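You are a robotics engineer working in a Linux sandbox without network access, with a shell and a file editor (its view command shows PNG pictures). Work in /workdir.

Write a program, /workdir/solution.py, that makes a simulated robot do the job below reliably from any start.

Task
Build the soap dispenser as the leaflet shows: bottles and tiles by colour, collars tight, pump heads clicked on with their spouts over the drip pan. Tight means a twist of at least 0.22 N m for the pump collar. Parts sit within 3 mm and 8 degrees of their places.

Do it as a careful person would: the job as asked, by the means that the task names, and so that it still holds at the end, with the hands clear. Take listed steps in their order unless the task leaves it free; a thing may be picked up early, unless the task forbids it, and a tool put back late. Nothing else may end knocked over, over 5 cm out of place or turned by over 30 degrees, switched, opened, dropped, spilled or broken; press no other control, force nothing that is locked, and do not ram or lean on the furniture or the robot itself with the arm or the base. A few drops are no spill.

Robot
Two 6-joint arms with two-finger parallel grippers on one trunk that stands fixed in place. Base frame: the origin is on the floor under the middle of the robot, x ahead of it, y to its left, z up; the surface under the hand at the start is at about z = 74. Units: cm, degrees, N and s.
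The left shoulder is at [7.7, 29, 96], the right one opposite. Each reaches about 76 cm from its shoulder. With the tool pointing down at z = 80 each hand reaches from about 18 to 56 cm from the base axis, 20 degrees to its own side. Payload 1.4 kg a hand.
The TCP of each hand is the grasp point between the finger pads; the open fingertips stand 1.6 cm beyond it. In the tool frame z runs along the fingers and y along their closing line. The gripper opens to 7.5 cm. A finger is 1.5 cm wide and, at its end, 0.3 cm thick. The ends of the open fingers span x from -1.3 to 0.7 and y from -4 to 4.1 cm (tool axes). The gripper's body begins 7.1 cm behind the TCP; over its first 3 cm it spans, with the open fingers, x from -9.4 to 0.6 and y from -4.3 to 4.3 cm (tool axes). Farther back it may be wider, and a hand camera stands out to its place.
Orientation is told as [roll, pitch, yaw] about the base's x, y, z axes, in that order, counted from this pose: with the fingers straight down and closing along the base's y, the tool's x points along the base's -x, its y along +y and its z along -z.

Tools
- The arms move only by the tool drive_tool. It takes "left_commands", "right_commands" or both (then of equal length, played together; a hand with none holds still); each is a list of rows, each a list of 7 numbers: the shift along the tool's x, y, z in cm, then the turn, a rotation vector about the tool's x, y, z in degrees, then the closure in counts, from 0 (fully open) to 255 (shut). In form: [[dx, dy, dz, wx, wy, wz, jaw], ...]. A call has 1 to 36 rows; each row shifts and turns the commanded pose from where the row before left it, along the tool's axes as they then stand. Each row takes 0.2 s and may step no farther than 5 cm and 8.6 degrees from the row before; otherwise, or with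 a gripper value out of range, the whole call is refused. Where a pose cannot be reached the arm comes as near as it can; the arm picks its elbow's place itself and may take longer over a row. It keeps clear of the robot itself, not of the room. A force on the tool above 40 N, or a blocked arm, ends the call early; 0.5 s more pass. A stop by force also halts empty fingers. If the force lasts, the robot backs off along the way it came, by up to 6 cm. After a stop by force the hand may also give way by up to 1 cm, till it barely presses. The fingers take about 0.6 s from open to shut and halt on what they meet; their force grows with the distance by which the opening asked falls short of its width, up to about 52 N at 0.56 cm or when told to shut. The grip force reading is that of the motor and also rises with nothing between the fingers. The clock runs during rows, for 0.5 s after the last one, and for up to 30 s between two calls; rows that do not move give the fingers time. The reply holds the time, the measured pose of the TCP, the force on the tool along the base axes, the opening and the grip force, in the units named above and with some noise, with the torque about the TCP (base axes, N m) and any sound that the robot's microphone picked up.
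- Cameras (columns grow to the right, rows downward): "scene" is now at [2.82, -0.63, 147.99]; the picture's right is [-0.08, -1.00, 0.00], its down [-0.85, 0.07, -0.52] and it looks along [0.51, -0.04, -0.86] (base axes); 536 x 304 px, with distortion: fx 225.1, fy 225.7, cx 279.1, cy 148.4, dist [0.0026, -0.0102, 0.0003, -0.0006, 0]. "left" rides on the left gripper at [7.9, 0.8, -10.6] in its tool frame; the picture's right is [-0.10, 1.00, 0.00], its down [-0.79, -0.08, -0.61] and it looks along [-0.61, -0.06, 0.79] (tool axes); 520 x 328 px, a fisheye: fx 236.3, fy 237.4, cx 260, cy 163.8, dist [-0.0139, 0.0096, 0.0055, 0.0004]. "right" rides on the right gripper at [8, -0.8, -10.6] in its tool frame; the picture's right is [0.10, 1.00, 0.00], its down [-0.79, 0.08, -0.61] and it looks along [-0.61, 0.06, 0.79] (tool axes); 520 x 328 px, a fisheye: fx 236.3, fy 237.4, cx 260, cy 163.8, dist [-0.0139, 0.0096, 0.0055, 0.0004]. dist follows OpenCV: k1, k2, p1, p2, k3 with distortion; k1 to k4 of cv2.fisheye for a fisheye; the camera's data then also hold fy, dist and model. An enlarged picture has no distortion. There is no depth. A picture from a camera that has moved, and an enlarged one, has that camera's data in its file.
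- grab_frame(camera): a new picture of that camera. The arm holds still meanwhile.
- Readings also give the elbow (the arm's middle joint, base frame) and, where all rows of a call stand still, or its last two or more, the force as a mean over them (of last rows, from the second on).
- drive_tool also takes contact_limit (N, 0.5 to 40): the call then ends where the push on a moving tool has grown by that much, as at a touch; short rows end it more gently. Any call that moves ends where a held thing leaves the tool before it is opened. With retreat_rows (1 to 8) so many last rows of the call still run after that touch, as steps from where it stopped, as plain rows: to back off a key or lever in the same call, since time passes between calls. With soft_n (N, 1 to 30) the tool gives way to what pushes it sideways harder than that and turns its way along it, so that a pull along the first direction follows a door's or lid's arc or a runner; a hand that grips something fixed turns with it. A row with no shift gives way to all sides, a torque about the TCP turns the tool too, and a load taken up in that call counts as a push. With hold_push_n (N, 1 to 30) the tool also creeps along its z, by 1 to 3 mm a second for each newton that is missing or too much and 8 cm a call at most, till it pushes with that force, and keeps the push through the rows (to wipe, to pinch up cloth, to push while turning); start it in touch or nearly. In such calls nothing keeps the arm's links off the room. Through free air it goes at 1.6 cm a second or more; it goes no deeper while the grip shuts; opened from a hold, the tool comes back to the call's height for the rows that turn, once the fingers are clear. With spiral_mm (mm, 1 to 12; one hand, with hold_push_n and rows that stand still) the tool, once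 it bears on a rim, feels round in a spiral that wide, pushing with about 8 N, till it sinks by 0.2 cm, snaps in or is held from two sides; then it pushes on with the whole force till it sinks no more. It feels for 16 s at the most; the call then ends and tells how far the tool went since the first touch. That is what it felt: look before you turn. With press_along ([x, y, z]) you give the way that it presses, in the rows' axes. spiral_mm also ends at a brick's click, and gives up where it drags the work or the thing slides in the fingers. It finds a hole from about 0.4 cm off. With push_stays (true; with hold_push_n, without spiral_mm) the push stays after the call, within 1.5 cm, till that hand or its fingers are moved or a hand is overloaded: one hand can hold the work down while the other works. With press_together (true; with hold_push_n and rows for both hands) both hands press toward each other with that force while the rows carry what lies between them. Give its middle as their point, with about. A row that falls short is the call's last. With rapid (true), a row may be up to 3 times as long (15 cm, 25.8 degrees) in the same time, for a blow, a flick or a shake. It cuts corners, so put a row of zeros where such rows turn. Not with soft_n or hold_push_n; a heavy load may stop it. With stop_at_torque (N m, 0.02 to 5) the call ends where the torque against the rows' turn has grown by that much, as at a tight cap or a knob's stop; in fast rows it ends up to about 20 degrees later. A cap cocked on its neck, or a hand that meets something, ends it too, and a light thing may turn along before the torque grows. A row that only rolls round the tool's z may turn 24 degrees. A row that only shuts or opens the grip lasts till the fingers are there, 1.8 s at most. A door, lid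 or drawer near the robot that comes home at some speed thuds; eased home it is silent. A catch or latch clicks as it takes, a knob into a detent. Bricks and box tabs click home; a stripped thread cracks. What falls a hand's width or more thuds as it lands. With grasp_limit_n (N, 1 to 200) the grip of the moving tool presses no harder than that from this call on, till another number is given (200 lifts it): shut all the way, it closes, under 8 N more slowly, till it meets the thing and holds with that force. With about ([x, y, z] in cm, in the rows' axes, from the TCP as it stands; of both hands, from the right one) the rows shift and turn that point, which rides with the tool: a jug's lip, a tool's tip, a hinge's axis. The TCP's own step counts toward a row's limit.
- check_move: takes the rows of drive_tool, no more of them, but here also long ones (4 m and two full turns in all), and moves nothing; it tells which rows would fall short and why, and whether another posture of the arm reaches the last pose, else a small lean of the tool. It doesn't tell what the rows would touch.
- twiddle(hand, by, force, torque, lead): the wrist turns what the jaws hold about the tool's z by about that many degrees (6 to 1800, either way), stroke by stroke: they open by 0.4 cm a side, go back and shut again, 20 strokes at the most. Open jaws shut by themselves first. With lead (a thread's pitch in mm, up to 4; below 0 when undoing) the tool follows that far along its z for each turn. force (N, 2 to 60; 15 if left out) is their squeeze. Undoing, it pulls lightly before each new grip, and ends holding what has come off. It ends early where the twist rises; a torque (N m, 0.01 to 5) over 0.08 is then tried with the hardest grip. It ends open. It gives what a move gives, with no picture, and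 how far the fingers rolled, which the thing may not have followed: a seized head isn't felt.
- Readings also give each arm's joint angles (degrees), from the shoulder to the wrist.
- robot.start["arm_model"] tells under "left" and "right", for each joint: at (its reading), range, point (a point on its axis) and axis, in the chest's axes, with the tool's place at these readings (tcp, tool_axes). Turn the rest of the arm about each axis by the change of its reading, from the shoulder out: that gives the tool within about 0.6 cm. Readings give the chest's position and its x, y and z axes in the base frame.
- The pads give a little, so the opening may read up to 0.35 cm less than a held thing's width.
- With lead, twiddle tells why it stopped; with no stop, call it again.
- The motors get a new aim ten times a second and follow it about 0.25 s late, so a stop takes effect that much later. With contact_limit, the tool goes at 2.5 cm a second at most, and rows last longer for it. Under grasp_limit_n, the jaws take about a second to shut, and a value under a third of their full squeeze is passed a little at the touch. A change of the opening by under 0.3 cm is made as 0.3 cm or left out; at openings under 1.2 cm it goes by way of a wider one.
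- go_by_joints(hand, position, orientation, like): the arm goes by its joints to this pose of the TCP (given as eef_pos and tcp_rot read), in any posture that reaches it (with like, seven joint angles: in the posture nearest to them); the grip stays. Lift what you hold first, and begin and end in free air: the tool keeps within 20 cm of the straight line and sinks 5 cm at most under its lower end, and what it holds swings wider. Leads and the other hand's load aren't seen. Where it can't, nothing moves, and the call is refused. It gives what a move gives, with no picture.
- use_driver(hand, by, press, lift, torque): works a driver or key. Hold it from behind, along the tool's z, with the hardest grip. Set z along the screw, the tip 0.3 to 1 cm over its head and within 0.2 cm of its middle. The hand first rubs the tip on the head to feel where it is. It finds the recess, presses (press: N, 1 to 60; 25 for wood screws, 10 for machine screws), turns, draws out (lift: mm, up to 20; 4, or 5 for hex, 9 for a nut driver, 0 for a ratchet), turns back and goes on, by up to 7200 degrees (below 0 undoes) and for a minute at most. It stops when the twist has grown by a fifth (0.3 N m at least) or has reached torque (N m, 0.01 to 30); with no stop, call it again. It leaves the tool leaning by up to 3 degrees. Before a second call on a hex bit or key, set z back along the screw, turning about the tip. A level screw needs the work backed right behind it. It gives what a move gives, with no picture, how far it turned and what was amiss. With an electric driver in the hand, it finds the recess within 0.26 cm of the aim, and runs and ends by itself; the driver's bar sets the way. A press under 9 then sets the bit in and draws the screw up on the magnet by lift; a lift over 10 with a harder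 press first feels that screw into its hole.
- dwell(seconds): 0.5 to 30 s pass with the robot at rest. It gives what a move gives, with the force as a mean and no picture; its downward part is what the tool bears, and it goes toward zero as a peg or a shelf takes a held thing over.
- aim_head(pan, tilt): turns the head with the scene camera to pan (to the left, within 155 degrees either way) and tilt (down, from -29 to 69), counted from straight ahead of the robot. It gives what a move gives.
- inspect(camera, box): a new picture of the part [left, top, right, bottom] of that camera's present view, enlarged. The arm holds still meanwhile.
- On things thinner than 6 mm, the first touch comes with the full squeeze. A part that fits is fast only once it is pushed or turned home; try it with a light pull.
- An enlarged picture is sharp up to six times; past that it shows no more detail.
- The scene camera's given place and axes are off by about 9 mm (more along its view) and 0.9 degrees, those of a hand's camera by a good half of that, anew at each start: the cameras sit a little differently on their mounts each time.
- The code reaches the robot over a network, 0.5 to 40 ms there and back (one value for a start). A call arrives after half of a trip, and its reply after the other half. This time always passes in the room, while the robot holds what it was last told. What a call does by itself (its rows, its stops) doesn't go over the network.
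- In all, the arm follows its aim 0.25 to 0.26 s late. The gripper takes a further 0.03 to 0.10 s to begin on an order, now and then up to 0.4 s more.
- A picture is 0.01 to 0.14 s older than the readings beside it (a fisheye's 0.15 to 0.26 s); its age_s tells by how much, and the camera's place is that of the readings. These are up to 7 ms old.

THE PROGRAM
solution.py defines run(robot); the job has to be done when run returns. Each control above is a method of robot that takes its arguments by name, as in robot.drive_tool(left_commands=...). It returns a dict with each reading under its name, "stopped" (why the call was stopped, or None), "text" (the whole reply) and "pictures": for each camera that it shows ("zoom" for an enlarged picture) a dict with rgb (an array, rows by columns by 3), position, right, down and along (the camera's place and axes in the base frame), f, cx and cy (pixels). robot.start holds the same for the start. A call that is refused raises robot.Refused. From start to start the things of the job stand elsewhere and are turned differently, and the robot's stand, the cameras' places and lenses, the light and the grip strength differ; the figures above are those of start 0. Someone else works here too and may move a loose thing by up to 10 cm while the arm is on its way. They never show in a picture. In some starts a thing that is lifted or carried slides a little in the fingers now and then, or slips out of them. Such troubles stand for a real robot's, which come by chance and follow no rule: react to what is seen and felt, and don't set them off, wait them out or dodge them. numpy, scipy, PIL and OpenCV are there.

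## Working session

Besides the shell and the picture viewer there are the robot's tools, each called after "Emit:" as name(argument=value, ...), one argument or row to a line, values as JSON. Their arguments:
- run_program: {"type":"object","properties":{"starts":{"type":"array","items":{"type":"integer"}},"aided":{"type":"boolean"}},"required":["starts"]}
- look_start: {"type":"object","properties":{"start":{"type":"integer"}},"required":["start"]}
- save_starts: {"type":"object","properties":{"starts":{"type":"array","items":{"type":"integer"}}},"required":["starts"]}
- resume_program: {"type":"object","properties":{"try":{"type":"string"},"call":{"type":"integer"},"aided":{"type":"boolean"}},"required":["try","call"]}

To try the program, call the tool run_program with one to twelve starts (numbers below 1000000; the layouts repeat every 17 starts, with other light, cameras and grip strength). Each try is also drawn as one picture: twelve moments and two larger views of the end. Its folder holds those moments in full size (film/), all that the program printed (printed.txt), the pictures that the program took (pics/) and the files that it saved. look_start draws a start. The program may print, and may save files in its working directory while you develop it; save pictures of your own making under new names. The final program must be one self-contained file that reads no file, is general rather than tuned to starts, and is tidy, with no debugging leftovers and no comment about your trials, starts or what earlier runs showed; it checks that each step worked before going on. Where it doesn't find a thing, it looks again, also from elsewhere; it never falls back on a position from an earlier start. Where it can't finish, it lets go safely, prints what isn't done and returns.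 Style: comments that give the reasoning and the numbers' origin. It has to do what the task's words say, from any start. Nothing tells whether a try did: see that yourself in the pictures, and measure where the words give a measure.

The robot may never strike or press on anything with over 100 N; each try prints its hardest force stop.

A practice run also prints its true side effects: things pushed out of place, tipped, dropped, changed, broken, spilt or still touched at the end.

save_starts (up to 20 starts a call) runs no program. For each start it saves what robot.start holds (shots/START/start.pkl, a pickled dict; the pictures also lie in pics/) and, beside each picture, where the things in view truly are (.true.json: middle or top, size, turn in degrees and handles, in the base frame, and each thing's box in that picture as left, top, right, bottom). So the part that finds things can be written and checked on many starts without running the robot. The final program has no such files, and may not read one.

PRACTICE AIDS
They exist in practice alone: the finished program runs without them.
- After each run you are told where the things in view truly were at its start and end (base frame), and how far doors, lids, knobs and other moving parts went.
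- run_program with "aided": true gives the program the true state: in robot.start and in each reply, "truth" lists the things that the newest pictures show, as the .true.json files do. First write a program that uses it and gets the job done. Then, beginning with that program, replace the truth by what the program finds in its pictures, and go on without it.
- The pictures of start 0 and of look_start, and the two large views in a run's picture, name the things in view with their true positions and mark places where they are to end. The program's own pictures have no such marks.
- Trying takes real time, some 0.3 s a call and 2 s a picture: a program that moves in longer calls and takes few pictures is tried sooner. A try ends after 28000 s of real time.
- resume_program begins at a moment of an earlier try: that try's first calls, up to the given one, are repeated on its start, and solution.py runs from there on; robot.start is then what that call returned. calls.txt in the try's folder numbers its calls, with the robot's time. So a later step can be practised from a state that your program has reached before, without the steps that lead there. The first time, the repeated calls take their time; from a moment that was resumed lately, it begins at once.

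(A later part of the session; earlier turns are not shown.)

```bash
cd /workdir && cat src/job.py
```

```text
# ----------------------------------------------------------------------------
# The workplace: what stands where, and the ways between
# ----------------------------------------------------------------------------

class Plan:
    """A hand, its pose in the part's frame, the part's width there, the part's pose at the end, how
    far it goes down into that place, and whether that is its seat or only a stop on the way."""

    def __init__(self, hand, grasp, width, goal, entry, final, cost):
        self.hand, self.grasp, self.width = hand, grasp, width
        self.goal, self.entry, self.final, self.cost = goal, entry, final, cost


def tilt_of(T):
    return np.degrees(np.arccos(np.clip(-T[..., 2, 2], -1, 1)))


class Workplace:
    PARKING = (27, 47, 101)  # for the left hand: beside the work and out of the head camera's way

    def __init__(self, robot):
        self.robot = robot
        self.hands = [Hand(robot, 'left'), Hand(robot, 'right')]
        self.kit = self.order = self.rack = None
        self.scenery = []  # bodies that are known well enough to take bearings from
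        self.clutter = [(PLATE, np.eye(4))]  # bodies that are only in the way
        # Those that hide the most come first, as they are looked for in this order.
        self.parts = [*(Part(BOTTLES, c) for c in COLOURS), Part(YOKES), Part(PANS), *(Part(TILES, c) for c in COLOURS),
                      *(Part(kind) for kind in (INSERTS, HEADS, COLLARS) for _ in SOCKET_Y)]

    def bodies(self, but=None):
        return self.scenery + self.clutter + [p.body for p in self.parts if p is not but and p.T is not None]

    # -- planning

    def rate(self, hand, poses, widths, rise, bodies):
        """A cost for working at each of the tool poses and coming down to it from rise higher up
        (inf where the arm cannot, or the hand would touch something)."""
        widths = np.broadcast_to(widths, poses.shape[:-2])
        costs = np.full(widths.shape, np.inf)
        upright = tilt_of(poses) < 62
        if not upright.any():
            return costs
        # A round part offers the same pose many times over.
        _, first, again = np.unique(np.c_[poses[upright].reshape(-1, 16), widths[upright]].round(3) + 0.0,
                                    axis=0, return_index=True, return_inverse=True)
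        poses, widths = poses[upright][first], widths[upright][first]
        cost, room, fit = np.full(len(poses), np.inf), np.full(len(poses), np.inf), np.arange(len(poses))
        for height in (0, rise):
            if len(fit):
                room[fit] = np.minimum(room[fit], hand.solve(up(height) @ poses[fit])[1])
                fit = fit[room[fit] > 1.5]
        for width in np.unique(widths[fit]):
            alike = fit[widths[fit] == width]
            for some in np.array_split(alike, len(alike) // 200 + 1):
                points = hand.points(width) @ poses[some, :3, :3].swapaxes(1, 2) + poses[some, None, :3, 3]
                gap = np.min([clearance(points + (0, 0, height), bodies, 1.0) for height in (0, 1.5, 4)], 0)
                cost[some] = np.where(gap > 0.05, 4 * (1 - gap) ** 2 + np.maximum(16 - room[some], 0) ** 2 / 50, np.inf)
        costs[upright] = (cost + 0.7 * (tilt_of(poses) / 30) ** 2 + 10 * poses[:, 2, 1] ** 2)[again.ravel()]
        return costs

    def rate_grasps(self, hand, part, T, bodies):
        """The cost of each of the part's grasps, were it to lie at T among those bodies."""
        kind = part.kind
        cost = self.rate(hand, T @ kind.grasps, np.minimum(kind.widths + 1.6, FULL_OPENING),
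                         max(part.draw + 2, 4), bodies + [(part.solids, T)])
        if kind is BOTTLES:  # it is heavy enough to swivel between the pads if taken beside its middle
            cost += np.linalg.norm(((T @ kind.grasps @ [*PAD, 1])[:, :3] - apply(T, (0, 0, 4.4)))[:, :2], axis=1)
        return cost

    def plan(self, part, seat, entry, stops=()):
        """The first leg of the best way to bring the part to its seat, or None. On the way it may
        be set down twice, at any of the stops (pose, entry), and be taken again by either hand."""
        kind, places = part.kind, [*stops, (seat, entry)]
        goals = np.array([[T @ spin(turn) for turn in kind.turns] for T, _ in places])
        rise = max(e for _, e in places) + 2
        taking, placing = [], []  # hand, place, (turn,) grasp
        for hand in self.hands:
            there = self.rate(hand, goals[:, :, None] @ kind.grasps, kind.widths + 0.8, rise, self.bodies(part))
            here = self.rate_grasps(hand, part, part.T, self.bodies(part))
            taking.append(np.vstack([here, there[:-1, 0]]) + kind.reluctance + 3)
            placing.append(there)
        taking, placing = np.array(taking), np.array(placing)
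        arriving = placing.min(2)
        legs = np.array([(leaving[:, None] + arriving).min((0, 2)) for leaving in taking.swapaxes(0, 1)])
        onward = np.r_[np.full(len(stops), np.inf), 0]  # from each place to the seat
        for _ in range(2):
            onward[:-1] = (legs[1:] + onward).min(1)
        total = taking[:, None, None, 0] + placing + onward[:, None, None]
        h, place, turn, g = np.unravel_index(total.argmin(), total.shape)
        if np.isfinite(total.min()):
            return Plan(self.hands[h], kind.grasps[g], kind.widths[g], goals[place, turn], places[place][1],
                        place == len(stops), total.min())
        return None

    def free_places(self, part, count):
        """So many poses in which the part could be set down on the open mat, spread at random."""
        rests = [rest for rest in part.kind.rests + part.kind.tumbles if not rest.stand and not rest.leaning
                 and abs(apply(rest.pose, part.points)[:, 2].min()) < 0.1]
        if lean_of(part.T) < 30:  # what stands the right way up stays so
            rests = [rest for rest in rests if lean_of(rest.pose) < 30]
        others = [body for body in self.bodies(part) if body[0] is not MAT]
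        rng, places = np.random.default_rng(count), []
        for _ in range(40 * count if rests else 0):
            x, y = rng.uniform(np.add(MAT_LO, 3), np.subtract(MAT_HI, 3))
            T = self.kit @ pose((x, y, 0)) @ spin(rng.uniform(0, 360)) @ rests[len(places) % len(rests)].pose
            # The robot's own plate would hide a thing that lay nearer than 24 cm from its head camera.
            if (T[0, 3] > 24 and leeway(self.kit, part.solids, T)[1] < 1
                    and clearance(apply(T, part.points)[None], others)[0] > 1.6):
                places.append((T, 0.3))
            if len(places) == count:
                break
        return places

    # -- moving

    def travel(self, hand, T):
        """Goes to T: straight up, across by the joints, and straight down, as low as is clear."""
        start, (goal, room) = hand.aimed, hand.solve(T)
        if room < -1.5:
            raise Trouble('a pose is out of reach')
        ends = hand.poses(np.array([start, goal]))
        points = hand.points(hand.width)
        if hand.held:
            points = np.vstack([points, apply(hand.hold, hand.held.points)])
        bodies, routes = self.bodies(hand.held), []
        for rise in (0, 2, 5, 8, 12, 16, 21):
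            legs = []
            for q, end in zip((start, goal), ends):
                height = ends[:, 2, 3].max() + rise - end[2, 3] if rise else 0
                count = math.ceil(height / 1.5)
                legs.append([q])
                for k in range(1, count + 1):
                    higher, room = hand.solve(up(height * k / count) @ end, legs[-1][-1])
                    if room < 0:  # out of reach as it stands: raise the shoulder and let the tool tip up
                        higher = legs[-1][-1] - [0, 1.6, 0, 0, 0, 0]
                    legs[-1].append(higher)
            count = math.ceil(np.abs(legs[0][-1] - legs[1][-1]).max() / 2) + 1
            path = np.array([*legs[0][:-1], *np.linspace(legs[0][-1], legs[1][-1], count + 1), *legs[1][-2::-1]])
            poses = hand.poses(path)
            gap = clearance(points @ poses[:, :3, :3].swapaxes(1, 2) + poses[:, None, :3, 3], bodies, 2.5)
            # Near its ends the way can be no freer than they are.
            away = np.linalg.norm(poses[:, None, :2, 3] - ends[:, :2, 3], axis=2) + 0.1 * np.abs(path[:, None, 5] - path[[0, -1], 5])
            wanted = np.minimum((gap[[0, -1]] - 0.3 + 0.4 * away).min(1), 2.4)
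            routes.append(((gap - wanted).min(), path, poses))
            if routes[-1][0] >= 0:
                break
        lack, path, poses = max(routes, key=lambda route: route[0])
        note('travel', hand.name, T[:3, 3], 'rise', rise, 'lack', lack)  #DBG
        # Rows of up to 3.5 cm or 7 degrees (17 cm a second), shorter at both ends.
        steps = np.maximum(*(np.linalg.norm(part, axis=1) / most for part, most in
                             zip(np.split(untwist(inv(poses[:-1]) @ poses[1:]), 2, axis=1), (3.5, 7))))
        along = np.r_[0, np.cumsum(steps + 1e-6)]
        count = math.ceil(along[-1]) + 2
        pace = np.minimum(np.minimum(np.arange(count) + 1, count - np.arange(count)) / 3, 1)
        marks = np.cumsum(pace) * along[-1] / pace.sum()
        if not hand.drive(np.array([np.interp(marks, along, angles) for angles in path.T]).T, still=2, trim=0.2):
            raise Trouble('the arm was stopped on its way: ' + str(hand.reply['stopped']))

    def park(self, *hands):
        for hand in hands:
            T = tool(np.multiply(self.PARKING, (1, hand.side, 1)), 0, 5)
            if apart(hand.pose, T)[0] > 4:
                self.travel(hand, T)

    def use(self, hand):
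        """Gets the other arm out of this hand's way."""
        self.park(*(other for other in self.hands if other is not hand))

    def hover(self, hand, at, height, yaw):
        """Points the fingers at a place from that much higher up, about at that yaw, if the arm can."""
        choices = list(itertools.product((0, -15, 15, -30, 30), (-10, 0, 10, 20, 30, 40)))
        poses = np.array([tool(at, yaw + more, tilt) @ up(-height / math.cos(math.radians(tilt))) for more, tilt in choices])
        cost = self.rate(hand, poses, hand.width, 0, self.bodies()) + [(more / 20) ** 2 for more, _ in choices]
        if np.isfinite(cost.min()):
            self.use(hand)
            self.travel(hand, poses[cost.argmin()])
        return np.isfinite(cost.min())

    # -- looking

    def survey(self, hand, at=None, size=0.0, learn=True):
        """Takes pictures and finds the hand's pose from what stands firm. Gives the views."""
        views = hand.look(at, size)
        if hand.held:
            hand.held.T = hand.pose @ hand.hold
        known = self.scenery + [p.body for p in self.parts if p.built]
        loose = [p.body for p in self.parts if not p.built and p.T is not None]
        hand.locate(views, known, self.clutter + loose + hand.bodies(hand.pose), learn)
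        return views

    def fit(self, hand, part, views, T, pivot, prior):
        others = self.bodies(part) + hand.bodies(views[0].T @ inv(hand.mount))
        fit = Fit(views, [(part.solids, T)], others, pivot, prior, small=True)
        note('fit', part.name, fit.delta, np.sqrt(np.diag(fit.cov)), 'sup', fit.support, 'score', fit.score, fit.count, fit=fit)  #DBG
        return fit

    def measure(self, hand, part, near, far):
        """Looks for the part where it is thought to be, and tells whether it is there. near is
        the likely error (cm and degrees); a place within far has to fit clearly better."""
        views = self.survey(hand, apply(part.T, part.middle), part.size)
        pivot = apply(part.T, (0, 0, part.middle[2]))
        near, far = (self.fit(hand, part, views, part.T, pose(pivot), spread(sigma) + hand.doubt(pivot))
                     for sigma in (near, far))
        fit = far if far.score + far.support > near.score + near.support + 0.1 else near
        found = fit.support > 0.42 and fit.count >= 15  # its own shadow can hide half of a dark part's rim
        if found:
            part.T = fit.motion @ part.T
        return found

    def look_over(self, view, hands=()):
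        """Searches a view for whatever has not been found yet."""
        finder = Finder(view, self.kit)
        arms = [body for hand in hands for body in hand.bodies(view.T @ inv(hand.mount))]
        if not any(solids is LEAFLET for solids, _ in self.clutter):
            self.clutter += [(LEAFLET, T) for T, _ in finder.find(LEAFLET, [Rest(60)], self.bodies() + arms)]
        if self.rack is None:
            for self.rack, _ in finder.find(RACK, [Rest(180)], self.bodies() + arms):
                self.scenery.append((RACK, self.rack))
                for part, y in zip((p for p in self.parts if p.kind is INSERTS), RACK_HOLES):
                    part.T = self.rack @ pose((0, y, RACK_TOP))  # each is measured before it is taken
        for name in dict.fromkeys(p.name for p in self.parts if p.T is None):
            lost = [p for p in self.parts if p.name == name and p.T is None]
            kind, solids = lost[0].kind, lost[0].solids
            rests = kind.rests + kind.tumbles * any(p.fallen for p in lost)
            for part, (T, rest) in zip(lost, finder.find(solids, rests, self.bodies() + arms, len(lost))):
                if rest.stand:
                    self.clutter.append((rest.stand, T))
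                if kind is TILES:  # its outline does not tell its face and top: take it as turned the least
                    twins = [T @ pose(part.middle, rot(turn)) @ pose(-part.middle) for turn in np.vstack([np.zeros(3), 180 * np.eye(3)])]
                    T = max(twins, key=lambda U: np.trace(U[:3, :3].T @ (self.kit if part.last is None else part.last)[:3, :3]))
                part.T = T
                note('FOUND', part.name, T[:3, 3], yaw_of(T), lean_of(T))  #DBG

    def find_kit(self):
        """Finds the kit and all that can be seen of its parts with the head camera."""
        self.park(*self.hands)
        for pan, tilt in ((0, 60), (15, 52), (-15, 52), (0, 68)):
            self.robot.aim_head(pan=pan, tilt=tilt)
            view = panorama(self.robot)
            found = find_kit(view)
            if found:
                self.kit, self.order = found
                self.scenery = kit_bodies(*found)
                self.look_over(view)
                return
        raise Trouble('the base with its three dots is not to be seen')

    def take_bearings(self, hand):
        """Learns the errors of a hand's camera and arm from its fingers and from the base, seen from three sides."""
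        hand.calibrate()
        seen = 0
        for yaw in (-20, -60, 15, -40, 0, 35):
            if seen < 3 and self.hover(hand, apply(self.kit, (-3, 4 * hand.side, 0)), 19, yaw * hand.side):
                self.survey(hand)
                seen += hand.sight.support > 0.6
        if not seen:
            raise Trouble(f"the {hand.name} hand's camera does not find the base")

    def search(self, done):
        """Looks for what is missing until done() is true: with the head, then with the hands from place to place."""
        self.park(*self.hands)
        view = panorama(self.robot)
        place_head(view, self.kit, self.order, self.bodies()[len(self.scenery):])
        self.look_over(view)
        self.search_by_hand(done)

    def search_by_hand(self, done):
        wanted = [p.kind for p in self.parts if p.T is None]
        sides = (1, -1) if set(wanted) & {TILES, PANS, BOTTLES, YOKES} else (-1, 1)  # parts are laid out by kind
        for side, (x, y, yaw) in itertools.product(sides, ((-20, 28, 0), (4, 28, 0), (-20, 5, -30), (10, 40, 20), (-15, 45, 30))):
            hand, at = self.hands[side < 0], apply(self.kit, (x, side * y, 0))
            at[0] = max(at[0], 27)
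            if not done() and self.hover(hand, at, 24, side * yaw):
                self.look_over(self.survey(hand)[0], [hand])
```

```bash
cd /workdir && cat src/vision.py
```

```text
# ----------------------------------------------------------------------------
# Seeing: solids are projected into pictures and moved until their outlines fit
# ----------------------------------------------------------------------------

# Typical colours (RGB). Only ratios across an edge are used, so exposure and colour cast drop
# out. None stands for a look that cannot be foretold (mirrors, holes, the room).
PAINTS = dict(other=None, chrome=None, mat=(140, 102, 74), table=(165, 158, 136),
              marble=(190, 188, 180), dark=(56, 56, 58), green=(55, 150, 80), pink=(225, 135, 175),
              orange=(230, 130, 48), white=(205, 205, 205), wood=(205, 172, 110),
              steel=(165, 165, 165))
COLOURS = ('green', 'pink', 'orange')
PAINT = {name: i for i, name in enumerate(PAINTS)}
# How much a surface's brightness and its two colour ratios vary with shading (logarithms).
SHADING = np.array([0.35, 0.09, 0.09])


def tint(rgb):
    """Brightness, red/green and blue/green as logarithms; the 12 calms the grain in the dark."""
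    c = np.log(np.asarray(rgb, np.float32) + 12)
    return np.stack([c.mean(-1), c[..., 0] - c[..., 1], c[..., 2] - c[..., 1]], -1)


TINTS = np.array([tint(c) if c else [np.nan] * 3 for c in PAINTS.values()])


class Solid:
    """A convex solid, with points spread along its edges. A mute one only hides things."""

    def __init__(self, corners, paint, mute=False, spacing=0.25):
        self.corners = np.asarray(corners, float)
        self.paint, self.mute = PAINT[paint], mute
        hull = ConvexHull(self.corners)
        faces = hull.equations
        self.planes = np.unique(faces.round(6), axis=0)
        self.box = np.array(list(itertools.product(*zip(self.corners.min(0), self.corners.max(0)))))
        self.middle = self.box.mean(0)
        self.radius = np.linalg.norm(self.corners - self.middle, axis=1).max()
        f, k = np.nonzero(hull.neighbors > np.arange(len(faces))[:, None])
        g = hull.neighbors[f, k]
        bent = (faces[f, :3] * faces[g, :3]).sum(1) < 0.99999
        f, g, k = f[bent], g[bent], k[bent]
        a, b = hull.simplices[f, (k + 1) % 3], hull.simplices[f, (k + 2) % 3]
        length = np.linalg.norm(self.corners[b] - self.corners[a], axis=1)
        count = np.maximum(1, (length / spacing).round().astype(int))
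        edge = np.repeat(np.arange(len(a)), count)
        self.share = (np.concatenate([np.arange(n) for n in count]) + 0.5) / count[edge]
        self.ends = a[edge], b[edge]
        step = self.corners[b[edge]] - self.corners[a[edge]]
        self.points = self.corners[a[edge]] + self.share[:, None] * step
        self.tangents = step / length[edge, None]
        self.lengths = (length / count)[edge]
        self.normals = faces[f[edge], :3], faces[g[edge], :3]
        self.sharp = (self.normals[0] * self.normals[1]).sum(1) < 0.6

    def hit(self, eye, rays):
        """How far along each unit ray the solid is met (inf for a miss)."""
        depth = np.full(len(rays), np.inf)
        to = self.middle - eye
        near = np.nonzero(to @ to - np.maximum(rays @ to, 0) ** 2 < self.radius ** 2)[0]
        if len(near):
            slope = rays[near] @ self.planes[:, :3].T
            slope[np.abs(slope) < 1e-9] = 1e-9
            t = -(self.planes[:, :3] @ eye + self.planes[:, 3]) / slope
            enter = np.where(slope < 0, t, -np.inf).max(1)
            leave = np.where(slope > 0, t, np.inf).min(1)
            depth[near] = np.where((enter < leave) & (enter > 0), enter, np.inf)
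        return depth

    def distance(self, points):
        """How far the points lie outside the solid (somewhat more off its edges)."""
        return (points @ self.planes[:, :3].T + self.planes[:, 3]).max(-1)


def clearance(points, bodies, enough=2.0):
    """For each set of points (sets x points x 3): its distance from the bodies, up to enough."""
    flat = points.reshape(-1, 3)
    gap = np.full(len(flat), enough)
    for solids, T in bodies:
        corners = apply(T, np.vstack([s.box for s in solids]))
        near = np.nonzero(((flat > corners.min(0) - enough) & (flat < corners.max(0) + enough)).all(1))[0]
        local = apply(inv(T), flat[near])
        for s in solids if len(near) else ():
            close = ((local > s.box[0] - enough) & (local < s.box[-1] + enough)).all(1)
            gap[near[close]] = np.minimum(gap[near[close]], s.distance(local[close]))
    return gap.reshape(points.shape[:-1]).min(-1)


def cast(bodies, eye, rays):
    """Distance to, paint of and number of the first body (solids, pose) along each ray."""
    depth = np.full(len(rays), np.inf)
    paint, owner = np.zeros(len(rays), int), np.full(len(rays), -1)
    for n, (solids, T) in enumerate(bodies):
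        local_eye, local_rays = apply(inv(T), eye), rays @ T[:3, :3]
        for solid in solids:
            d = solid.hit(local_eye, local_rays)
            first = d < depth
            depth[first], paint[first], owner[first] = d[first], solid.paint, n
    return depth, paint, owner


class View:
    """A picture with its lens; T is the camera's pose (x right, y down, z along the view)."""

    def __init__(self, picture, T=None):
        self.rgb = np.ascontiguousarray(picture['rgb'])
        self.image = cv2.GaussianBlur(self.rgb.astype(np.float32), (0, 0), 0.7)
        u, _, vt = np.linalg.svd(np.array([picture[k] for k in ('right', 'down', 'along')], float).T)
        self.T = pose(picture['position'], u @ vt) if T is None else T
        self.focal = np.array([picture['f'], picture.get('fy', picture['f'])], float)
        self.centre = np.array([picture['cx'], picture['cy']], float) - 0.5  # to pixel middles
        self.fisheye = picture.get('model') == 'fisheye'
        self.dist = np.array(picture.get('dist', np.zeros(5)), float)
        self.size = np.array(self.rgb.shape[1::-1])

    def project(self, points):
        P = apply(inv(self.T), points)
        k = self.dist
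        if self.fisheye:
            r = np.hypot(P[..., 0], P[..., 1]) + 1e-9
            t = np.arctan2(r, P[..., 2])
            t = t * (1 + t ** 2 * (k[0] + t ** 2 * (k[1] + t ** 2 * (k[2] + t ** 2 * k[3]))))
            return P[..., :2] * (t / r)[..., None] * self.focal + self.centre
        x, y = np.moveaxis(P[..., :2] / np.maximum(P[..., 2:], 1e-3), -1, 0)
        r2 = np.minimum(x * x + y * y, 2.5)
        gain = 1 + r2 * (k[0] + r2 * (k[1] + r2 * k[4]))
        xy = np.stack([x * gain + 2 * k[2] * x * y + k[3] * (r2 + 2 * x * x),
                       y * gain + 2 * k[3] * x * y + k[2] * (r2 + 2 * y * y)], -1)
        return xy * self.focal + self.centre

    def rays(self, pixels):
        """Unit directions (base frame) through pixels."""
        xy = (np.asarray(pixels, float).reshape(-1, 2) - self.centre) / self.focal
        k = self.dist
        if self.fisheye:
            t = bent = np.linalg.norm(xy, axis=1) + 1e-9
            for _ in range(8):
                t = bent / (1 + t ** 2 * (k[0] + t ** 2 * (k[1] + t ** 2 * (k[2] + t ** 2 * k[3]))))
            d = np.c_[xy * (np.sin(t) / bent)[:, None], np.cos(t)]
        else:
            if k.any():
                xy = cv2.undistortPoints(xy[:, None], np.eye(3), k)[:, 0]
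            d = np.c_[xy, np.ones(len(xy))]
        return (d / np.linalg.norm(d, axis=1)[:, None]) @ self.T[:3, :3].T

    def shows(self, pixels, margin=3):
        inside = ((pixels > margin) & (pixels < self.size - 1 - margin)).all(-1)
        if self.fisheye:  # the picture is black outside a circle as wide as itself
            inside &= np.linalg.norm(pixels - self.centre, axis=-1) < self.size[0] / 2 - 12
        return inside


def outline(view, bodies, others, creases=False, gap=5.0, whole=False):
    """The points, about gap pixels apart, at which the bodies should show an edge in the view:
    their rims, and on request the creases between two faces and what lies off the picture."""
    eye, parts = view.T[:3, 3], []
    for n, (solids, T) in enumerate(bodies):
        local_eye = apply(inv(T), eye)
        for s in solids:
            if s.mute:
                continue
            sight = s.points - local_eye
            a, b = ((normal * sight).sum(1) for normal in s.normals)
            crease = creases & s.sharp & (a < 0) & (b < 0)
            k = np.nonzero((a * b < 0) | crease)[0]
            out = s.normals[0][k] * np.abs(b[k, None]) - s.normals[1][k] * (a * np.sign(b))[k, None]
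            parts.append(np.c_[apply(T, s.points[k]), s.tangents[k] @ T[:3, :3].T, out @ T[:3, :3].T,
                               s.lengths[k], np.tile([s.paint, n], (len(k), 1)), crease[k]])
    rows = np.vstack(parts)
    rows = rows[view.shows(view.project(rows[:, :3])) | whole]
    P, out = rows[:, :3], rows[:, 6:9] / np.linalg.norm(rows[:, 6:9], axis=1)[:, None]
    uv = view.project(P)
    along = (view.project(P + 0.01 * rows[:, 3:6]) - uv) / 0.01
    span = np.linalg.norm(along, axis=1) + 1e-9
    across = np.c_[along[:, 1], -along[:, 0]] / span[:, None]
    across *= np.sign(((view.project(P + 0.01 * out) - uv) * across).sum(1))[:, None]
    # Thin the points out where they crowd in the picture.
    run = np.floor(np.cumsum(np.minimum(span * rows[:, 9] / gap, 1)))
    keep = np.diff(run, prepend=0) > 0
    rows, uv, across = rows[keep], uv[keep], across[keep]
    n = len(rows)
    if n:
        probes = np.vstack([uv - 0.3 * across, uv - 2 * across, uv + 0.7 * across, uv + 2.5 * across])
        depth, paint, owner = (a.reshape(4, n) for a in cast(bodies + others, eye, view.rays(probes)))
        distance = np.linalg.norm(rows[:, :3] - eye, axis=1)
        own = rows[:, 10].astype(int)
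        rim = (paint[2] != own) & (depth[2] > distance - 0.25)
        crease = (owner[2] == rows[:, 11]) & (np.abs(depth[[0, 2]] - distance).max(0) < 0.15)
        keep = ((paint[0] == own) & (paint[1] == own) & (owner[0] == rows[:, 11]) & (paint[2] == paint[3])
                & (depth[0] > distance - 0.6) & np.where(rows[:, 12] > 0, crease, rim))
        rows, uv, across, beyond = rows[keep], uv[keep], across[keep], paint[2][keep]
    else:
        beyond = np.zeros(0, int)
    return dict(points=rows[:, :3], uv=uv, across=across, paint=rows[:, 10].astype(int),
                beyond=beyond, body=rows[:, 11].astype(int), crease=rows[:, 12] > 0)


def edge_marks(view, edges, reach):
    """For each outline point and each pixel step across it (-reach..reach): how well the picture
    shows the expected edge there (0..1), and that edge's exact offset."""
    steps = np.arange(-reach - 3, reach + 4, dtype=np.float32)
    line = edges['uv'][:, None] + steps[:, None] * edges['across'][:, None]
    side = edges['across'][:, None, ::-1] * [1, -1]
    colour = sum(cv2.remap(view.image, (line + k * side).astype(np.float32), None, cv2.INTER_LINEAR,
                           borderMode=cv2.BORDER_REPLICATE) for k in (-1.5, 0, 1.5)) / 3
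    slope = np.linalg.norm(colour[:, 2:] - colour[:, :-2], axis=2)
    before, here, after = slope[:, 1:-3], slope[:, 2:-2], slope[:, 3:-1]
    peak = (here >= before) & (here > after) & view.shows(line[:, 3:-3])
    offset = steps[3:-3] + np.clip(0.5 * (after - before) / (2 * here - before - after + 1e-6), -0.5, 0.5)
    tints = tint(colour)
    inner, outer = tints[:, 1:-5], tints[:, 5:-1]
    expected = TINTS[edges['beyond']] - TINTS[edges['paint']]
    contrast = ((expected / SHADING) ** 2).sum(1)
    known = np.nan_to_num(contrast) > 2
    weights = np.nan_to_num(expected / SHADING ** 2 / np.maximum(contrast, 1e-6)[:, None])
    right_way = np.clip((((outer - inner) * weights[:, None]).sum(2) - 0.1) / 0.35, 0, 1)
    # The inner side should have about the solid's own colour, whatever lies beyond it.
    unlike = np.linalg.norm((np.array([inner, outer]) - TINTS[edges['paint']][:, None]) / [1.3, 0.4, 0.4], axis=3)
    like = np.clip(2 - 1.2 * np.nan_to_num(unlike), 0.15, 1)
    marks = np.clip((here - 4) / 14, 0, 1) * like[0] * np.where(known[:, None], right_way, 0.7)
    # A vivid solid is told by its hue alone, which light and shade on its faces hardly change.
    vivid = np.isin(edges['paint'], [PAINT[c] for c in COLOURS])
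    hue = TINTS[edges['paint'][vivid], None, 1:]
    inside, outside = ((x[vivid, :, 1:] * hue).sum(2) / (hue ** 2).sum(2) for x in (inner, outer))
    marks[vivid] = (np.clip((here[vivid] - 2) / 8, 0, 1) * np.clip((inside - outside - 0.1) / 0.2, 0, 1)
                    * np.clip((inside - 0.25) / 0.2, 0, 1) * np.clip((0.85 - outside) / 0.2, 0, 1))
    # A crease is a fainter step between two shades of the solid's colour.
    crease = edges['crease']
    marks[crease] = (0.8 * np.clip((here - 2) / 6, 0, 1) * like[0] * like[1])[crease]
    return peak * marks, offset


def nudge(delta, pivot):
    """The motion by delta (cm, degrees) in the frame pivot, as a transform of the base frame."""
    return pivot @ twist(delta) @ inv(pivot)


def sensitivity(view, edges, pivot):
    """Pixels that each outline point moves across its edge per unit of nudge."""
    return np.stack([((view.project(apply(nudge(0.01 * unit, pivot), edges['points'])) - edges['uv'])
                      * edges['across']).sum(1) / 0.01 for unit in np.eye(6)], 1)


def spread(sigma):
    return np.diag(np.asarray(sigma, float) ** 2)


class Fit:
    """Moves bodies as one until their outlines lie on the views' edges.

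    prior is the covariance of that motion in the frame pivot. Results: motion; cov; support, the
    share of the expected rim that is there; count, the points it rests on; score, to compare fits.
    """
    PIXEL_ERROR = 2.0  # an edge is good to half a pixel, but the 16 or so points along it err alike

    def __init__(self, views, bodies, others, pivot, prior, small=False, rounds=3, tries=3000):
        # A small part needs its creases too, as a glossy face can look like the background.
        self.caution = 0.008 if small else 0.004
        self.pivot, self.delta, self.cov = pivot, np.zeros(6), prior
        self.support, self.count, self.score = 0.0, 0, 0.0
        self.firmness = np.linalg.inv(prior + 1e-10 * np.eye(6))
        for n in range(rounds):
            moved = [(solids, self.motion @ T) for solids, T in bodies]
            seen = [(v, outline(v, moved, others, small)) for v in views]
            self.seen = seen = [(v, e) for v, e in seen if len(e['uv'])]
            if sum(len(e['uv']) for _, e in seen) < 8:
                self.support, self.count, self.score, self.cov = 0.0, 0, 0.0, prior
                return
            J = np.vstack([sensitivity(v, e, self.motion @ pivot) for v, e in seen])
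            scatter = np.percentile(np.sqrt(np.einsum('ij,jk,ik->i', J, prior, J)), 85)
            reach = int(np.clip(3 * scatter + 3, 5, (60, 12, 5)[min(n, 2)]))
            marks, offsets = (np.vstack(x) for x in zip(*(edge_marks(v, e, reach) for v, e in seen)))
            starts = self.search(J, marks, prior, tries) if n == 0 else [np.zeros(6)]
            widths = (3, 2, 1.4, 1, 1) if n < 2 else (1.2, 1, 0.8, 0.8)
            best = max((self.settle(J, marks, offsets, step, widths) for step in starts),
                       key=lambda result: result[0])
            self.score, step, self.cov, self.found = best
            self.delta = self.delta + step
        rim = ~np.concatenate([e['crease'] for _, e in seen])
        self.support, self.count = self.found[rim].sum() / max(rim.sum(), 1), int(self.found.sum())

    @property
    def motion(self):
        return nudge(self.delta, self.pivot)

    def search(self, J, marks, prior, tries):
        """Good starting motions: random ones are scored, and the best are varied ever less."""
        rng = np.random.default_rng(0)
        some = rng.permutation(len(J))[:300]
        J, marks = J[some].astype(np.float32), marks[some].astype(np.float32)
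        reach = marks.shape[1] // 2
        root = np.linalg.cholesky(prior + 1e-10 * np.eye(6))
        # Later rounds vary each direction by about the same number of pixels.
        stiffness = J.T @ J / len(J)
        pool = np.vstack([np.zeros(6), rng.standard_normal((tries, 6)) @ root.T])
        for width in (max(reach / 8, 2.5), max(reach / 14, 2), 2, 1.5):
            blurred = np.zeros((len(J), 2 * reach + 3), np.float32)
            for k in range(-int(2 * width), int(2 * width) + 1):
                lo, hi = max(0, k), 2 * reach + 1 + min(0, k)
                part = blurred[:, 1 + lo:1 + hi]
                np.maximum(part, marks[:, lo - k:hi - k] * math.exp(-0.5 * (k / width) ** 2), out=part)
            where = np.clip(np.rint(pool.astype(np.float32) @ J.T) + reach + 1, 0, 2 * reach + 2)
            score = blurred[np.arange(len(J)), where.astype(int)].mean(1)
            score -= self.caution * np.einsum('ij,jk,ik->i', pool, self.firmness, pool)
            best = pool[np.argsort(-score)[:40]]
            vary = np.linalg.cholesky(np.linalg.inv(3 * self.firmness + 3 * stiffness / width ** 2))
            pool = np.repeat(best, tries // 80, axis=0)
            pool = np.vstack([best, pool + rng.standard_normal(pool.shape) @ vary.T])
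        return [np.zeros(6), *best[[0, 3, 10, 25, 39]]]

    def settle(self, J, marks, offsets, step, widths):
        """Least squares on the likeliest edge near each point, with ever less tolerance."""
        rows = np.arange(len(J))
        for width in widths:
            miss = offsets - (J @ step)[:, None]
            likely = marks / (1 + (miss / (1.5 * width)) ** 2) ** 2
            pick = likely.argmax(1)
            w = likely[rows, pick]
            scale = 1 / self.PIXEL_ERROR ** 2
            cov = np.linalg.inv(self.firmness + scale * (J.T * w) @ J)
            step = cov @ (scale * (J.T * w) @ offsets[rows, pick] - self.firmness @ self.delta)
        total = self.delta + step
        found = (marks * (np.abs(offsets - (J @ step)[:, None]) < 1.5)).max(1) > 0.2
        return w.mean() - self.caution * total @ self.firmness @ total, step, cov, found
```

```bash
cd /workdir && cat src/model.py src/parts.py src/debug.py
```

```text
# ----------------------------------------------------------------------------
# The kit's shapes (cm), measured in enlarged pictures from many sides
# ----------------------------------------------------------------------------

def block(lo, hi, paint, **more):
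    return Solid([(x, y, z) for x in (lo[0], hi[0]) for y in (lo[1], hi[1]) for z in (lo[2], hi[2])],
                 paint, **more)


def lathe(profile, paint, at=(0, 0), sides=36, **more):
    """An upright round solid through the given (radius, height) pairs."""
    turns = np.arange(sides) * 2 * np.pi / sides
    return Solid([(at[0] + r * math.cos(t), at[1] + r * math.sin(t), z) for r, z in profile for t in turns],
                 paint, **more)


def rod(a, b, radius, paint):
    """A round bar between two points of the x-z plane."""
    a, b = np.array(a, float), np.array(b, float)
    up = np.cross((b - a) / np.linalg.norm(b - a), [0, 1, 0])
    return Solid([p + radius * (math.cos(t) * up + [0, math.sin(t), 0])
                  for p in (a, b) for t in np.arange(16) * np.pi / 8], paint)


def rounded(lo, hi, radius, paint):
    """A block with rounded edges."""
    q = np.radians([0, 30, 60, 90])
    octant = [(math.cos(a) * math.cos(b), math.sin(a) * math.cos(b), math.sin(b)) for a in q for b in q[:3]]
    middle, half = (np.array(hi) + lo) / 2, (np.array(hi) - lo) / 2
    return Solid([middle + np.array([i, j, k]) * (half - radius + radius * np.array(d))
                  for d in octant + [(0, 0, 1)] for i in (-1, 1) for j in (-1, 1) for k in (-1, 1)], paint)


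def hole(radius, z, y=0.0):
    """A hole in a level face. Only its rim counts, as anything may show through it."""
    return lathe([(radius, z - 0.01), (radius, z + 0.01)], 'other', (0, y))


def board(low, high, **more):
    """The leaflet between two heights. It is an A3 sheet that leans back by 30 degrees."""
    return Solid([(z * math.tan(math.radians(30)) + x, y, z) for z in (low, high) for x in (0, 0.3)
                  for y in (21.1, -21.1)], 'white', spacing=0.6, **more)


def fence(x, y, half_x, half_y, wall, height, lead):
    """Four dark walls on the base round a rectangle, with a lead-in along their inner top edge."""
    top = BASE_TOP + height
    section = [(0, BASE_TOP), (wall, BASE_TOP), (wall, top), (lead, top), (0, top - 2 * lead)]
    walls = []
    for s in (-1, 1):
        walls.append([(x + s * (half_x + d), y + e * (half_y + wall), z) for d, z in section for e in (-1, 1)])
        walls.append([(x + e * (half_x + wall), y + s * (half_y + d), z) for d, z in section for e in (-1, 1)])
    return [Solid(corners, 'dark') for corners in walls]


# The kit's frame: origin on the mat under the middle socket, x to the back, y to the left.
BASE_TOP, PITCH, SLOT_X, PAN_X, POST_Y = 1.55, 6.6, -3.8, -7.1, 10.4
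SOCKET_Y = (PITCH, 0.0, -PITCH)
MAT_THICKNESS, MAT_LO, MAT_HI = 0.9, (-24.7, -38.7), (7.7, 38.2)
SHOULDER, BOTTLE_TOP = 8.0, 10.6
RACK_TOP, RACK_HOLES = 10.6, (5.5, 0.0, -5.5)

BASE = [rounded((-9.7, -11.62, 0), (3.35, 11.62, BASE_TOP), 0.33, 'marble'),
        *fence(PAN_X, 0, 1.68, 9.08, 0.3, 0.38, 0.1),
        *(wall for y in SOCKET_Y for wall in fence(0, y, 2.35, 2.35, 0.4, 1.4, 0.125)),
        *(wall for y in SOCKET_Y for wall in fence(SLOT_X, y, 0.3, 2.25, 0.3, 0.8, 0.1)),
        *(lathe([(0.39, BASE_TOP), (0.39, 10.6), (0.24, 10.75)], 'chrome', (0, y), 20)
          for y in (POST_Y, -POST_Y))]
MAT = [block((*MAT_LO, -MAT_THICKNESS), (*MAT_HI, 0), 'mat', spacing=0.6),
       block((-28, -62, -3), (35, 62, -MAT_THICKNESS), 'table', mute=True, spacing=50)]
RACK = [block((-1.55, -9, RACK_TOP - 0.6), (1.55, 9, RACK_TOP), 'wood'),
        *(block((-1.55, y - 0.39, 0), (1.55, y + 0.39, RACK_TOP - 0.6), 'wood') for y in (8.61, -8.61))]
LEAFLET = [board(0, 12), board(12, 32, mute=True)]
TILE_STAND = [block((x - 0.2, -1.5, 0), (x + 0.2, 1.5, 0.7), 'wood') for x in (-0.6, 0.6)]

# Each part's frame has its origin under its middle and stands as the part does when built in.
# The insert's origin is under its flange; the head's is under its hub, the spout along -x.
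DOT = {c: [lathe([(1.2, 0), (1.2, 0.01)], c)] for c in COLOURS}
TILE = {c: [block((-0.25, -2.2, 0), (0.25, 2.2, 2.97), c, spacing=0.12)] for c in COLOURS}
BOTTLE = {c: [rounded((-2.29, -2.29, 0), (2.29, 2.29, SHOULDER - 0.03), 0.5, c),
              lathe([(1.24, SHOULDER - 0.03), (1.24, BOTTLE_TOP - 0.03)], c, spacing=0.12)] for c in COLOURS}
# The pan's walls mirror the mat, so only its rim can be relied on.
PAN = [block((-1.6, -9, 1.47), (1.6, 9, 1.5), 'steel'), block((-1.59, -8.99, 0), (1.59, 8.99, 1.47), 'other', mute=True)]
YOKE = [block((-2.1, -11.4, 0), (2.1, 11.4, 0.8), 'dark'), *(hole(1.4, 0.8, y) for y in SOCKET_Y),
        *(hole(0.65, 0.8, y) for y in (POST_Y, -POST_Y))]
INSERT = [lathe([(0.08, -9.85), (0.21, -9.55), (0.21, -3.75)], 'white', sides=16),
          lathe([(0.21, -3.75), (0.75, -2.8), (0.75, 0)], 'white', spacing=0.12),
          lathe([(1.17, 0), (1.17, 0.2)], 'white'),
          lathe([(0.6, 0.2), (0.6, 1.6)], 'white', spacing=0.1),
          lathe([(0.35, 1.6), (0.35, 2.95), (0.27, 3.05)], 'white', sides=20, spacing=0.1)]
COLLAR = [lathe([(1.645, 0), (1.645, 1.95), (1.62, 2)], 'chrome', sides=64, spacing=0.12),
          hole(0.66, 2), hole(1.3, 0)]
HEAD = [lathe([(1.15, 0), (1.15, 1.7), (1.0, 1.85)], 'dark', sides=48, spacing=0.12),
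        rod((-1, 0, 1.3), (-4.52, 0, 1.3), 0.285, 'dark'),
        rod((-4.52, 0, 1.3), (-5.18, 0, 0.81), 0.285, 'dark')]


# The hand, in the tool's frame. A finger's sections: z, x of its slanted edge, and the y of its
# inner and outer face counted from its pad.
SECTIONS = [(1.42, -0.6, 0, 0.28), (-1.24, -2.85, 0.06, 0.77), (-3.35, -4.63, 0.2, 1.64), (-5.2, -7.5, 0.4, 2.5)]
FINGERS = [[Solid([(x, side * y, z) for z, back, inner, outer in SECTIONS[k:k + 2]
                   for x in (0.63, back) for y in (inner, outer)], 'dark', spacing=0.15) for k in range(3)]
           + [block((-9.4, min(side * 0.4, side * 3), -6.6), (0.8, max(side * 0.4, side * 3), -5.0), 'dark', mute=True)]
           for side in (1, -1)]
PALM = [block((-9.4, -4.6, -8.9), (0.9, 4.6, -5.9), 'dark', mute=True)]
WRIST = [lathe([(2.9, -15), (2.9, -8.9)], 'dark', (-4.4, 0), 12, spacing=1.5),
         block((-10, -4.5, -24), (2, 4.5, -15), 'dark', spacing=1.5),
         block((-1.5, -0.9, -12.5), (7, 0.9, -11.3), 'dark', spacing=1.0)]
CAMERA = block((-1.3, -1.3, -2.4), (1.3, 1.3, 0.1), 'dark', spacing=0.8)  # in the camera's own frame
# Points over the hand's surface, too dense for a post to slip between them.
FINGER_SKIN = np.array([(x, y, z) for z in np.arange(1.55, -6.7, -0.5)
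                        for back, inner, outer in [[np.interp(-z, -np.array(SECTIONS)[:, 0], column)
                                                    for column in np.array(SECTIONS)[:, 1:].T]]
                        for x in np.linspace(back, 0.63, int((1.8 - back) / 0.6))
                        for y in ((inner, (inner + outer) / 2, outer) if x == back else (outer,))])
BODY_SKIN = np.vstack([[(x, y, -5.9 if abs(y) < 2 else -5.0) for x in np.linspace(-9.4, 0.9, 18) for y in np.linspace(-4.6, 4.6, 16)],
                       PALM[0].points[::4], *(s.points for s in WRIST)])
PAD = np.array([0, 0, 0.7])  # the point between the pads that is put on a part's grip point
PLATE = [block((-10, -45, 84), (17.5, 45, 90), 'other', mute=True, spacing=50)]  # it carries the arms


def finger_skin(opening):
    return np.vstack([FINGER_SKIN * (1, side, 1) + (0, side * opening / 2, 0) for side in (1, -1)])


# ----------------------------------------------------------------------------
# The parts: how each may lie, how it is gripped and how it goes in
# ----------------------------------------------------------------------------

class Rest:
    """A way to lie on level ground: turned by turn, with the point at that height over the ground.
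    Within half of period either way it looks different from each side. stand is what holds it up."""

    def __init__(self, period, turn=(0, 0, 0), point=(0, 0, 0), height=0.0, stand=(), leaning=False):
        self.pose = up(height) @ pose(R=rot(turn)) @ pose(-np.array(point, float))
        self.period, self.stand, self.leaning = period, list(stand), leaning

    def yaws(self, step):
        return np.arange(0, max(self.period, 1), step) - self.period / 2


class Kind:
    """shapes: solids by colour. rests: how it lies as laid out; tumbles: how else, after a fall.
    grips: (point, tool's yaws, width, reluctance) in the part's frame. turns: the yaws in which it
    may be built in. entry: how far it goes down into its seat. squeeze: the grip in N. spare: its
    solids that the shutting fingers must not brush."""
    TILTS = (-135, -120, -105, -90, -75, -60, -45, -30, -15, 0, 10, 20, 28, 35, 42, 48, 54, 60, 75, 90, 105, 120, 135)

    def __init__(self, name, shapes, rests, tumbles, grips, turns, entry, squeeze=30, spare=()):
        self.name, self.shapes, self.rests, self.tumbles = name, shapes, rests, tumbles
        self.turns, self.entry, self.squeeze = turns, entry, squeeze
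        grasps = [(tool(point, yaw, tilt) @ pose(-PAD), width, cost)
                  for point, yaws, width, cost in grips for yaw in yaws for tilt in self.TILTS]
        if spare:
            grasps = [(T, width, cost) for T, width, cost in grasps
                      if clearance(apply(T, finger_skin(width))[None], [(spare, np.eye(4))])[0] > 0.2]
        self.grasps, self.widths, self.reluctance = map(np.array, zip(*grasps))


ROUND, SQUARE = tuple(range(0, 360, 15)), (0, 90, 180, 270)
# The fingertips end about 1 cm under a grip point, which sets the grip points' least heights. Long
# parts are best taken on the camera's side of their middle, so that it sees their near end.
TILES = Kind('tile', TILE, [Rest(180, stand=TILE_STAND)], [Rest(180), Rest(180, (0, 90, 0), (0, 0, 1.5), 0.25)],
             [((0, 0, 2.45), (0, 180), 4.4, 0), ((0, 0, 2.45), (90, 270), 0.5, 6),
              ((0.8, 0, 2.6), (0, 180), 4.4, 15), ((-0.8, 0, 2.6), (0, 180), 4.4, 15)], (0,), 0.8)
PANS = Kind('drip pan', {None: PAN}, [Rest(180)], [],
            [((0, -side * y, 1.6), (side * 90,), 3.2, cost) for y, cost in ((2.5, 0), (0, 2), (5, 2), (-3, 5))
             for side in (1, -1)], (0, 180), 0.4)
BOTTLES = Kind('bottle', BOTTLE, [Rest(90), Rest(360, (0, 90, 0), (0, 0, 5), 2.29),
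                                  *(Rest(360, turn, leaning=True) for turn in ((15, 0, 0), (11, 11, 0)))], [],
               [((0, 0, 9.5), ROUND, 2.5, 0), ((0, 0, 6.2), SQUARE, 4.6, 3), ((0, 0, 4.6), SQUARE, 4.6, 4)], SQUARE, 1.4)
YOKES = Kind('yoke', {None: YOKE}, [Rest(180, height=0.9)], [Rest(180)],
             [((0, -side * y, 1.15), (side * 90,), 4.2, cost) for y, cost in ((3.3, 0), (0, 1), (6.6, 2))
              for side in (1, -1)], (0, 180), BOTTLE_TOP - SHOULDER, squeeze=45)
INSERTS = Kind('pump insert', {None: INSERT}, [], [Rest(360, (0, 84.3, 0), (0, 0, -3.4), 0.83)],
               [((0, 0, 1.5), ROUND, 1.2, 0)], ROUND, 9.85)
COLLARS = Kind('collar', {None: COLLAR}, [Rest(0)], [Rest(360, (0, 90, 0), (0, 0, 1), 1.65), Rest(0, (0, 180, 0), height=2)],
               [((0, 0, 1.45), ROUND, 3.3, 0), ((0, 0, 0.9), ROUND, 3.3, 6)], ROUND, 3.8)
HEADS = Kind('pump head', {None: HEAD}, [Rest(360)],
             [Rest(360, (0, 180, 0), height=1.85), *(Rest(360, (side * 90, 0, 0), (0, 0, 0.9), 1.15) for side in (1, -1))],
             [((0, 0, z), (yaw, yaw + 180), 2.3, (yaw / 50) ** 2 + cost) for yaw in range(-40, 41, 10)
              for z, cost in ((1.35, 0), (0.8, 6))], (0,), 1.0, squeeze=45, spare=HEAD[1:])


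class Part:
    def __init__(self, kind, colour=None, T=None):
        self.kind, self.colour, self.solids = kind, colour, kind.shapes[colour]
        self.name = f'{colour} {kind.name}' if colour else kind.name
        self.T = T  # None while it has not been found
        self.last = None  # the pose in which it was lost
        self.built = self.fallen = False
        corners = np.vstack([s.box for s in self.solids])
        self.middle = (corners.min(0) + corners.max(0)) / 2
        self.size = max(4.5, 1.1 * np.linalg.norm(corners - self.middle, axis=1).max())
        self.keyed = 0 if kind in (INSERTS, COLLARS, HEADS) else corners[:, 1].max()  # the lever of a wrong yaw
        self.points = np.vstack([s.points[::6] for s in self.solids])

    @property
    def body(self):
        return self.solids, self.T

    @property
    def draw(self):
        """How far it has to be lifted to come free."""
        return self.kind.entry + 0.5 if self.kind is INSERTS and lean_of(self.T) < 30 else 1.5
import pickle, time
np.set_printoptions(precision=2, suppress=True, linewidth=250)
_N = [0]; _T = [0.0]; _CALLS = [0]
def note(*a, fit=None):
    tag = ''
    if fit is not None and getattr(fit, 'seen', None) and hasattr(fit, 'found') and len(fit.found) == sum(len(e['uv']) for _, e in fit.seen):
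        _N[0] += 1; tag = f'[f{_N[0]:03d}]'; ims = []; n0 = 0
        for v, e in fit.seen:
            im = np.zeros((max(x.rgb.shape[0] for x, _ in fit.seen), v.rgb.shape[1], 3), np.uint8); im[:v.rgb.shape[0]] = v.rgb
            for i, u in enumerate(e['uv']):
                cv2.circle(im, tuple(np.rint(u * 16).astype(int)), 12, (0, 255, 0) if fit.found[n0 + i] else (255, 0, 0), -1, cv2.LINE_AA, 4)
            n0 += len(e['uv']); ims.append(im)
        pickle.dump(fit.args, open(f'f{_N[0]:03d}.pkl', 'wb'))
        cv2.imwrite(f'f{_N[0]:03d}.jpg', np.hstack(ims)[..., ::-1], [1, 88])
    print(f'{_T[0]:.0f}', *[round(float(x), 2) if isinstance(x, (float, np.floating)) else x for x in a], tag, file=open('say.txt', 'a'))
def trace(h, T, n, options):
    r = h.reply; _T[0] = r['time_s']
    extra = [k for k in r if not k.startswith(('left', 'right', 'chest', 'head')) and k not in ('text', 'pictures', 'stopped', 'time_s', 'truth')]
    note('   >', h.name[0], n, h.pose[:3, 3], 'lag', h.reading[:3, 3] - T[:3, 3], rotvec(h.reading[:3, :3] @ T[:3, :3].T), 'F', h.force, 'M', np.array(r[h.name + '_moment']), 'w', h.width, r[h.name + '_grasp_force'], options or '', r['stopped'] or '', *[(k, r[k]) for k in extra])
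class Counted:
    def __init__(s, robot): s._r = robot; s.start = robot.start; s.Refused = robot.Refused
    def __getattr__(s, k):
        f = getattr(s._r, k)
        def g(**kw):
            _CALLS[0] += 1
            return f(**kw)
        return g
import io, types
def _named():
    out = {}
    for k, v in list(globals().items()):
        if isinstance(v, type) and v.__module__ == Job.__module__ or isinstance(v, Kind): out[id(v)] = k
        if isinstance(v, Kind):
            for i, r in enumerate(v.rests + v.tumbles): out[id(r.stand)] = f'({k}.rests + {k}.tumbles)[{i}].stand'
    out.update(_REG)
    return out
def checkpoint(job, tag):
    names = _named()
    class P(pickle.Pickler):
        def persistent_id(s, o):
            return 'robot' if o is job.robot else 'None' if isinstance(o, Fit) else names.get(id(o))
    for h in job.hands: h.reply = {k: v for k, v in h.reply.items() if k != 'pictures'}
    P(open(f'ck{_CALLS[0]}.pkl', 'wb')).dump((job, _CALLS[0], _N[0])); note('CHECKPOINT', _CALLS[0], tag, 'cpu', time.process_time())
def restore(robot, data):
    class U(pickle.Unpickler):
        def persistent_load(s, k): return robot if k == 'robot' else eval(k)
    job, _CALLS[0], _N[0] = U(io.BytesIO(data)).load()
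    return job
def told(job, hand, goal):
    if 'truth' in job.robot.start:
        r = job.robot.grab_frame(camera=hand.name)
        near = sorted(r.get('truth', []), key=lambda t: np.linalg.norm(np.array(t['centre']) - goal[:3, 3]))
        word = hand.held.kind.name if hand.held else ''
        note('TRUTH', [(t['name'], t['centre'], t['yaw'], t['tilt']) for t in near if word.split(' ')[-1] in t['name']][:2])

def _registry():
    out = {}
    for k, v in list(globals().items()):
        if k.isupper() and k[0] != '_':
            for kk, vv in ([(k, v)] + [(f'{k}[{a!r}]', b) for a, b in (v.items() if isinstance(v, dict) else enumerate(v) if isinstance(v, list) else ())]):
                if isinstance(vv, list) and vv and isinstance(vv[0], Solid): out[id(vv)] = kk
    return out
_REG = _registry(); _vi = View.__init__; _fi = Fit.__init__
def _v(s, picture, T=None):
    _vi(s, picture, T); s.meta = {k: v for k, v in picture.items() if k != 'rgb'}; s.call = _CALLS[0]
def _f(s, views, bodies, others, pivot, prior, **kw):
    enc = lambda B: [(_REG[id(a)], T) for a, T in B if id(a) in _REG]
    s.args = dict(views=[(v.call, v.meta, v.T.copy()) for v in views], bodies=enc(bodies), others=enc(others), pivot=pivot, prior=prior, kw=kw)
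    _fi(s, views, bodies, others, pivot, prior, **kw)
View.__init__ = _v; Fit.__init__ = _f
```

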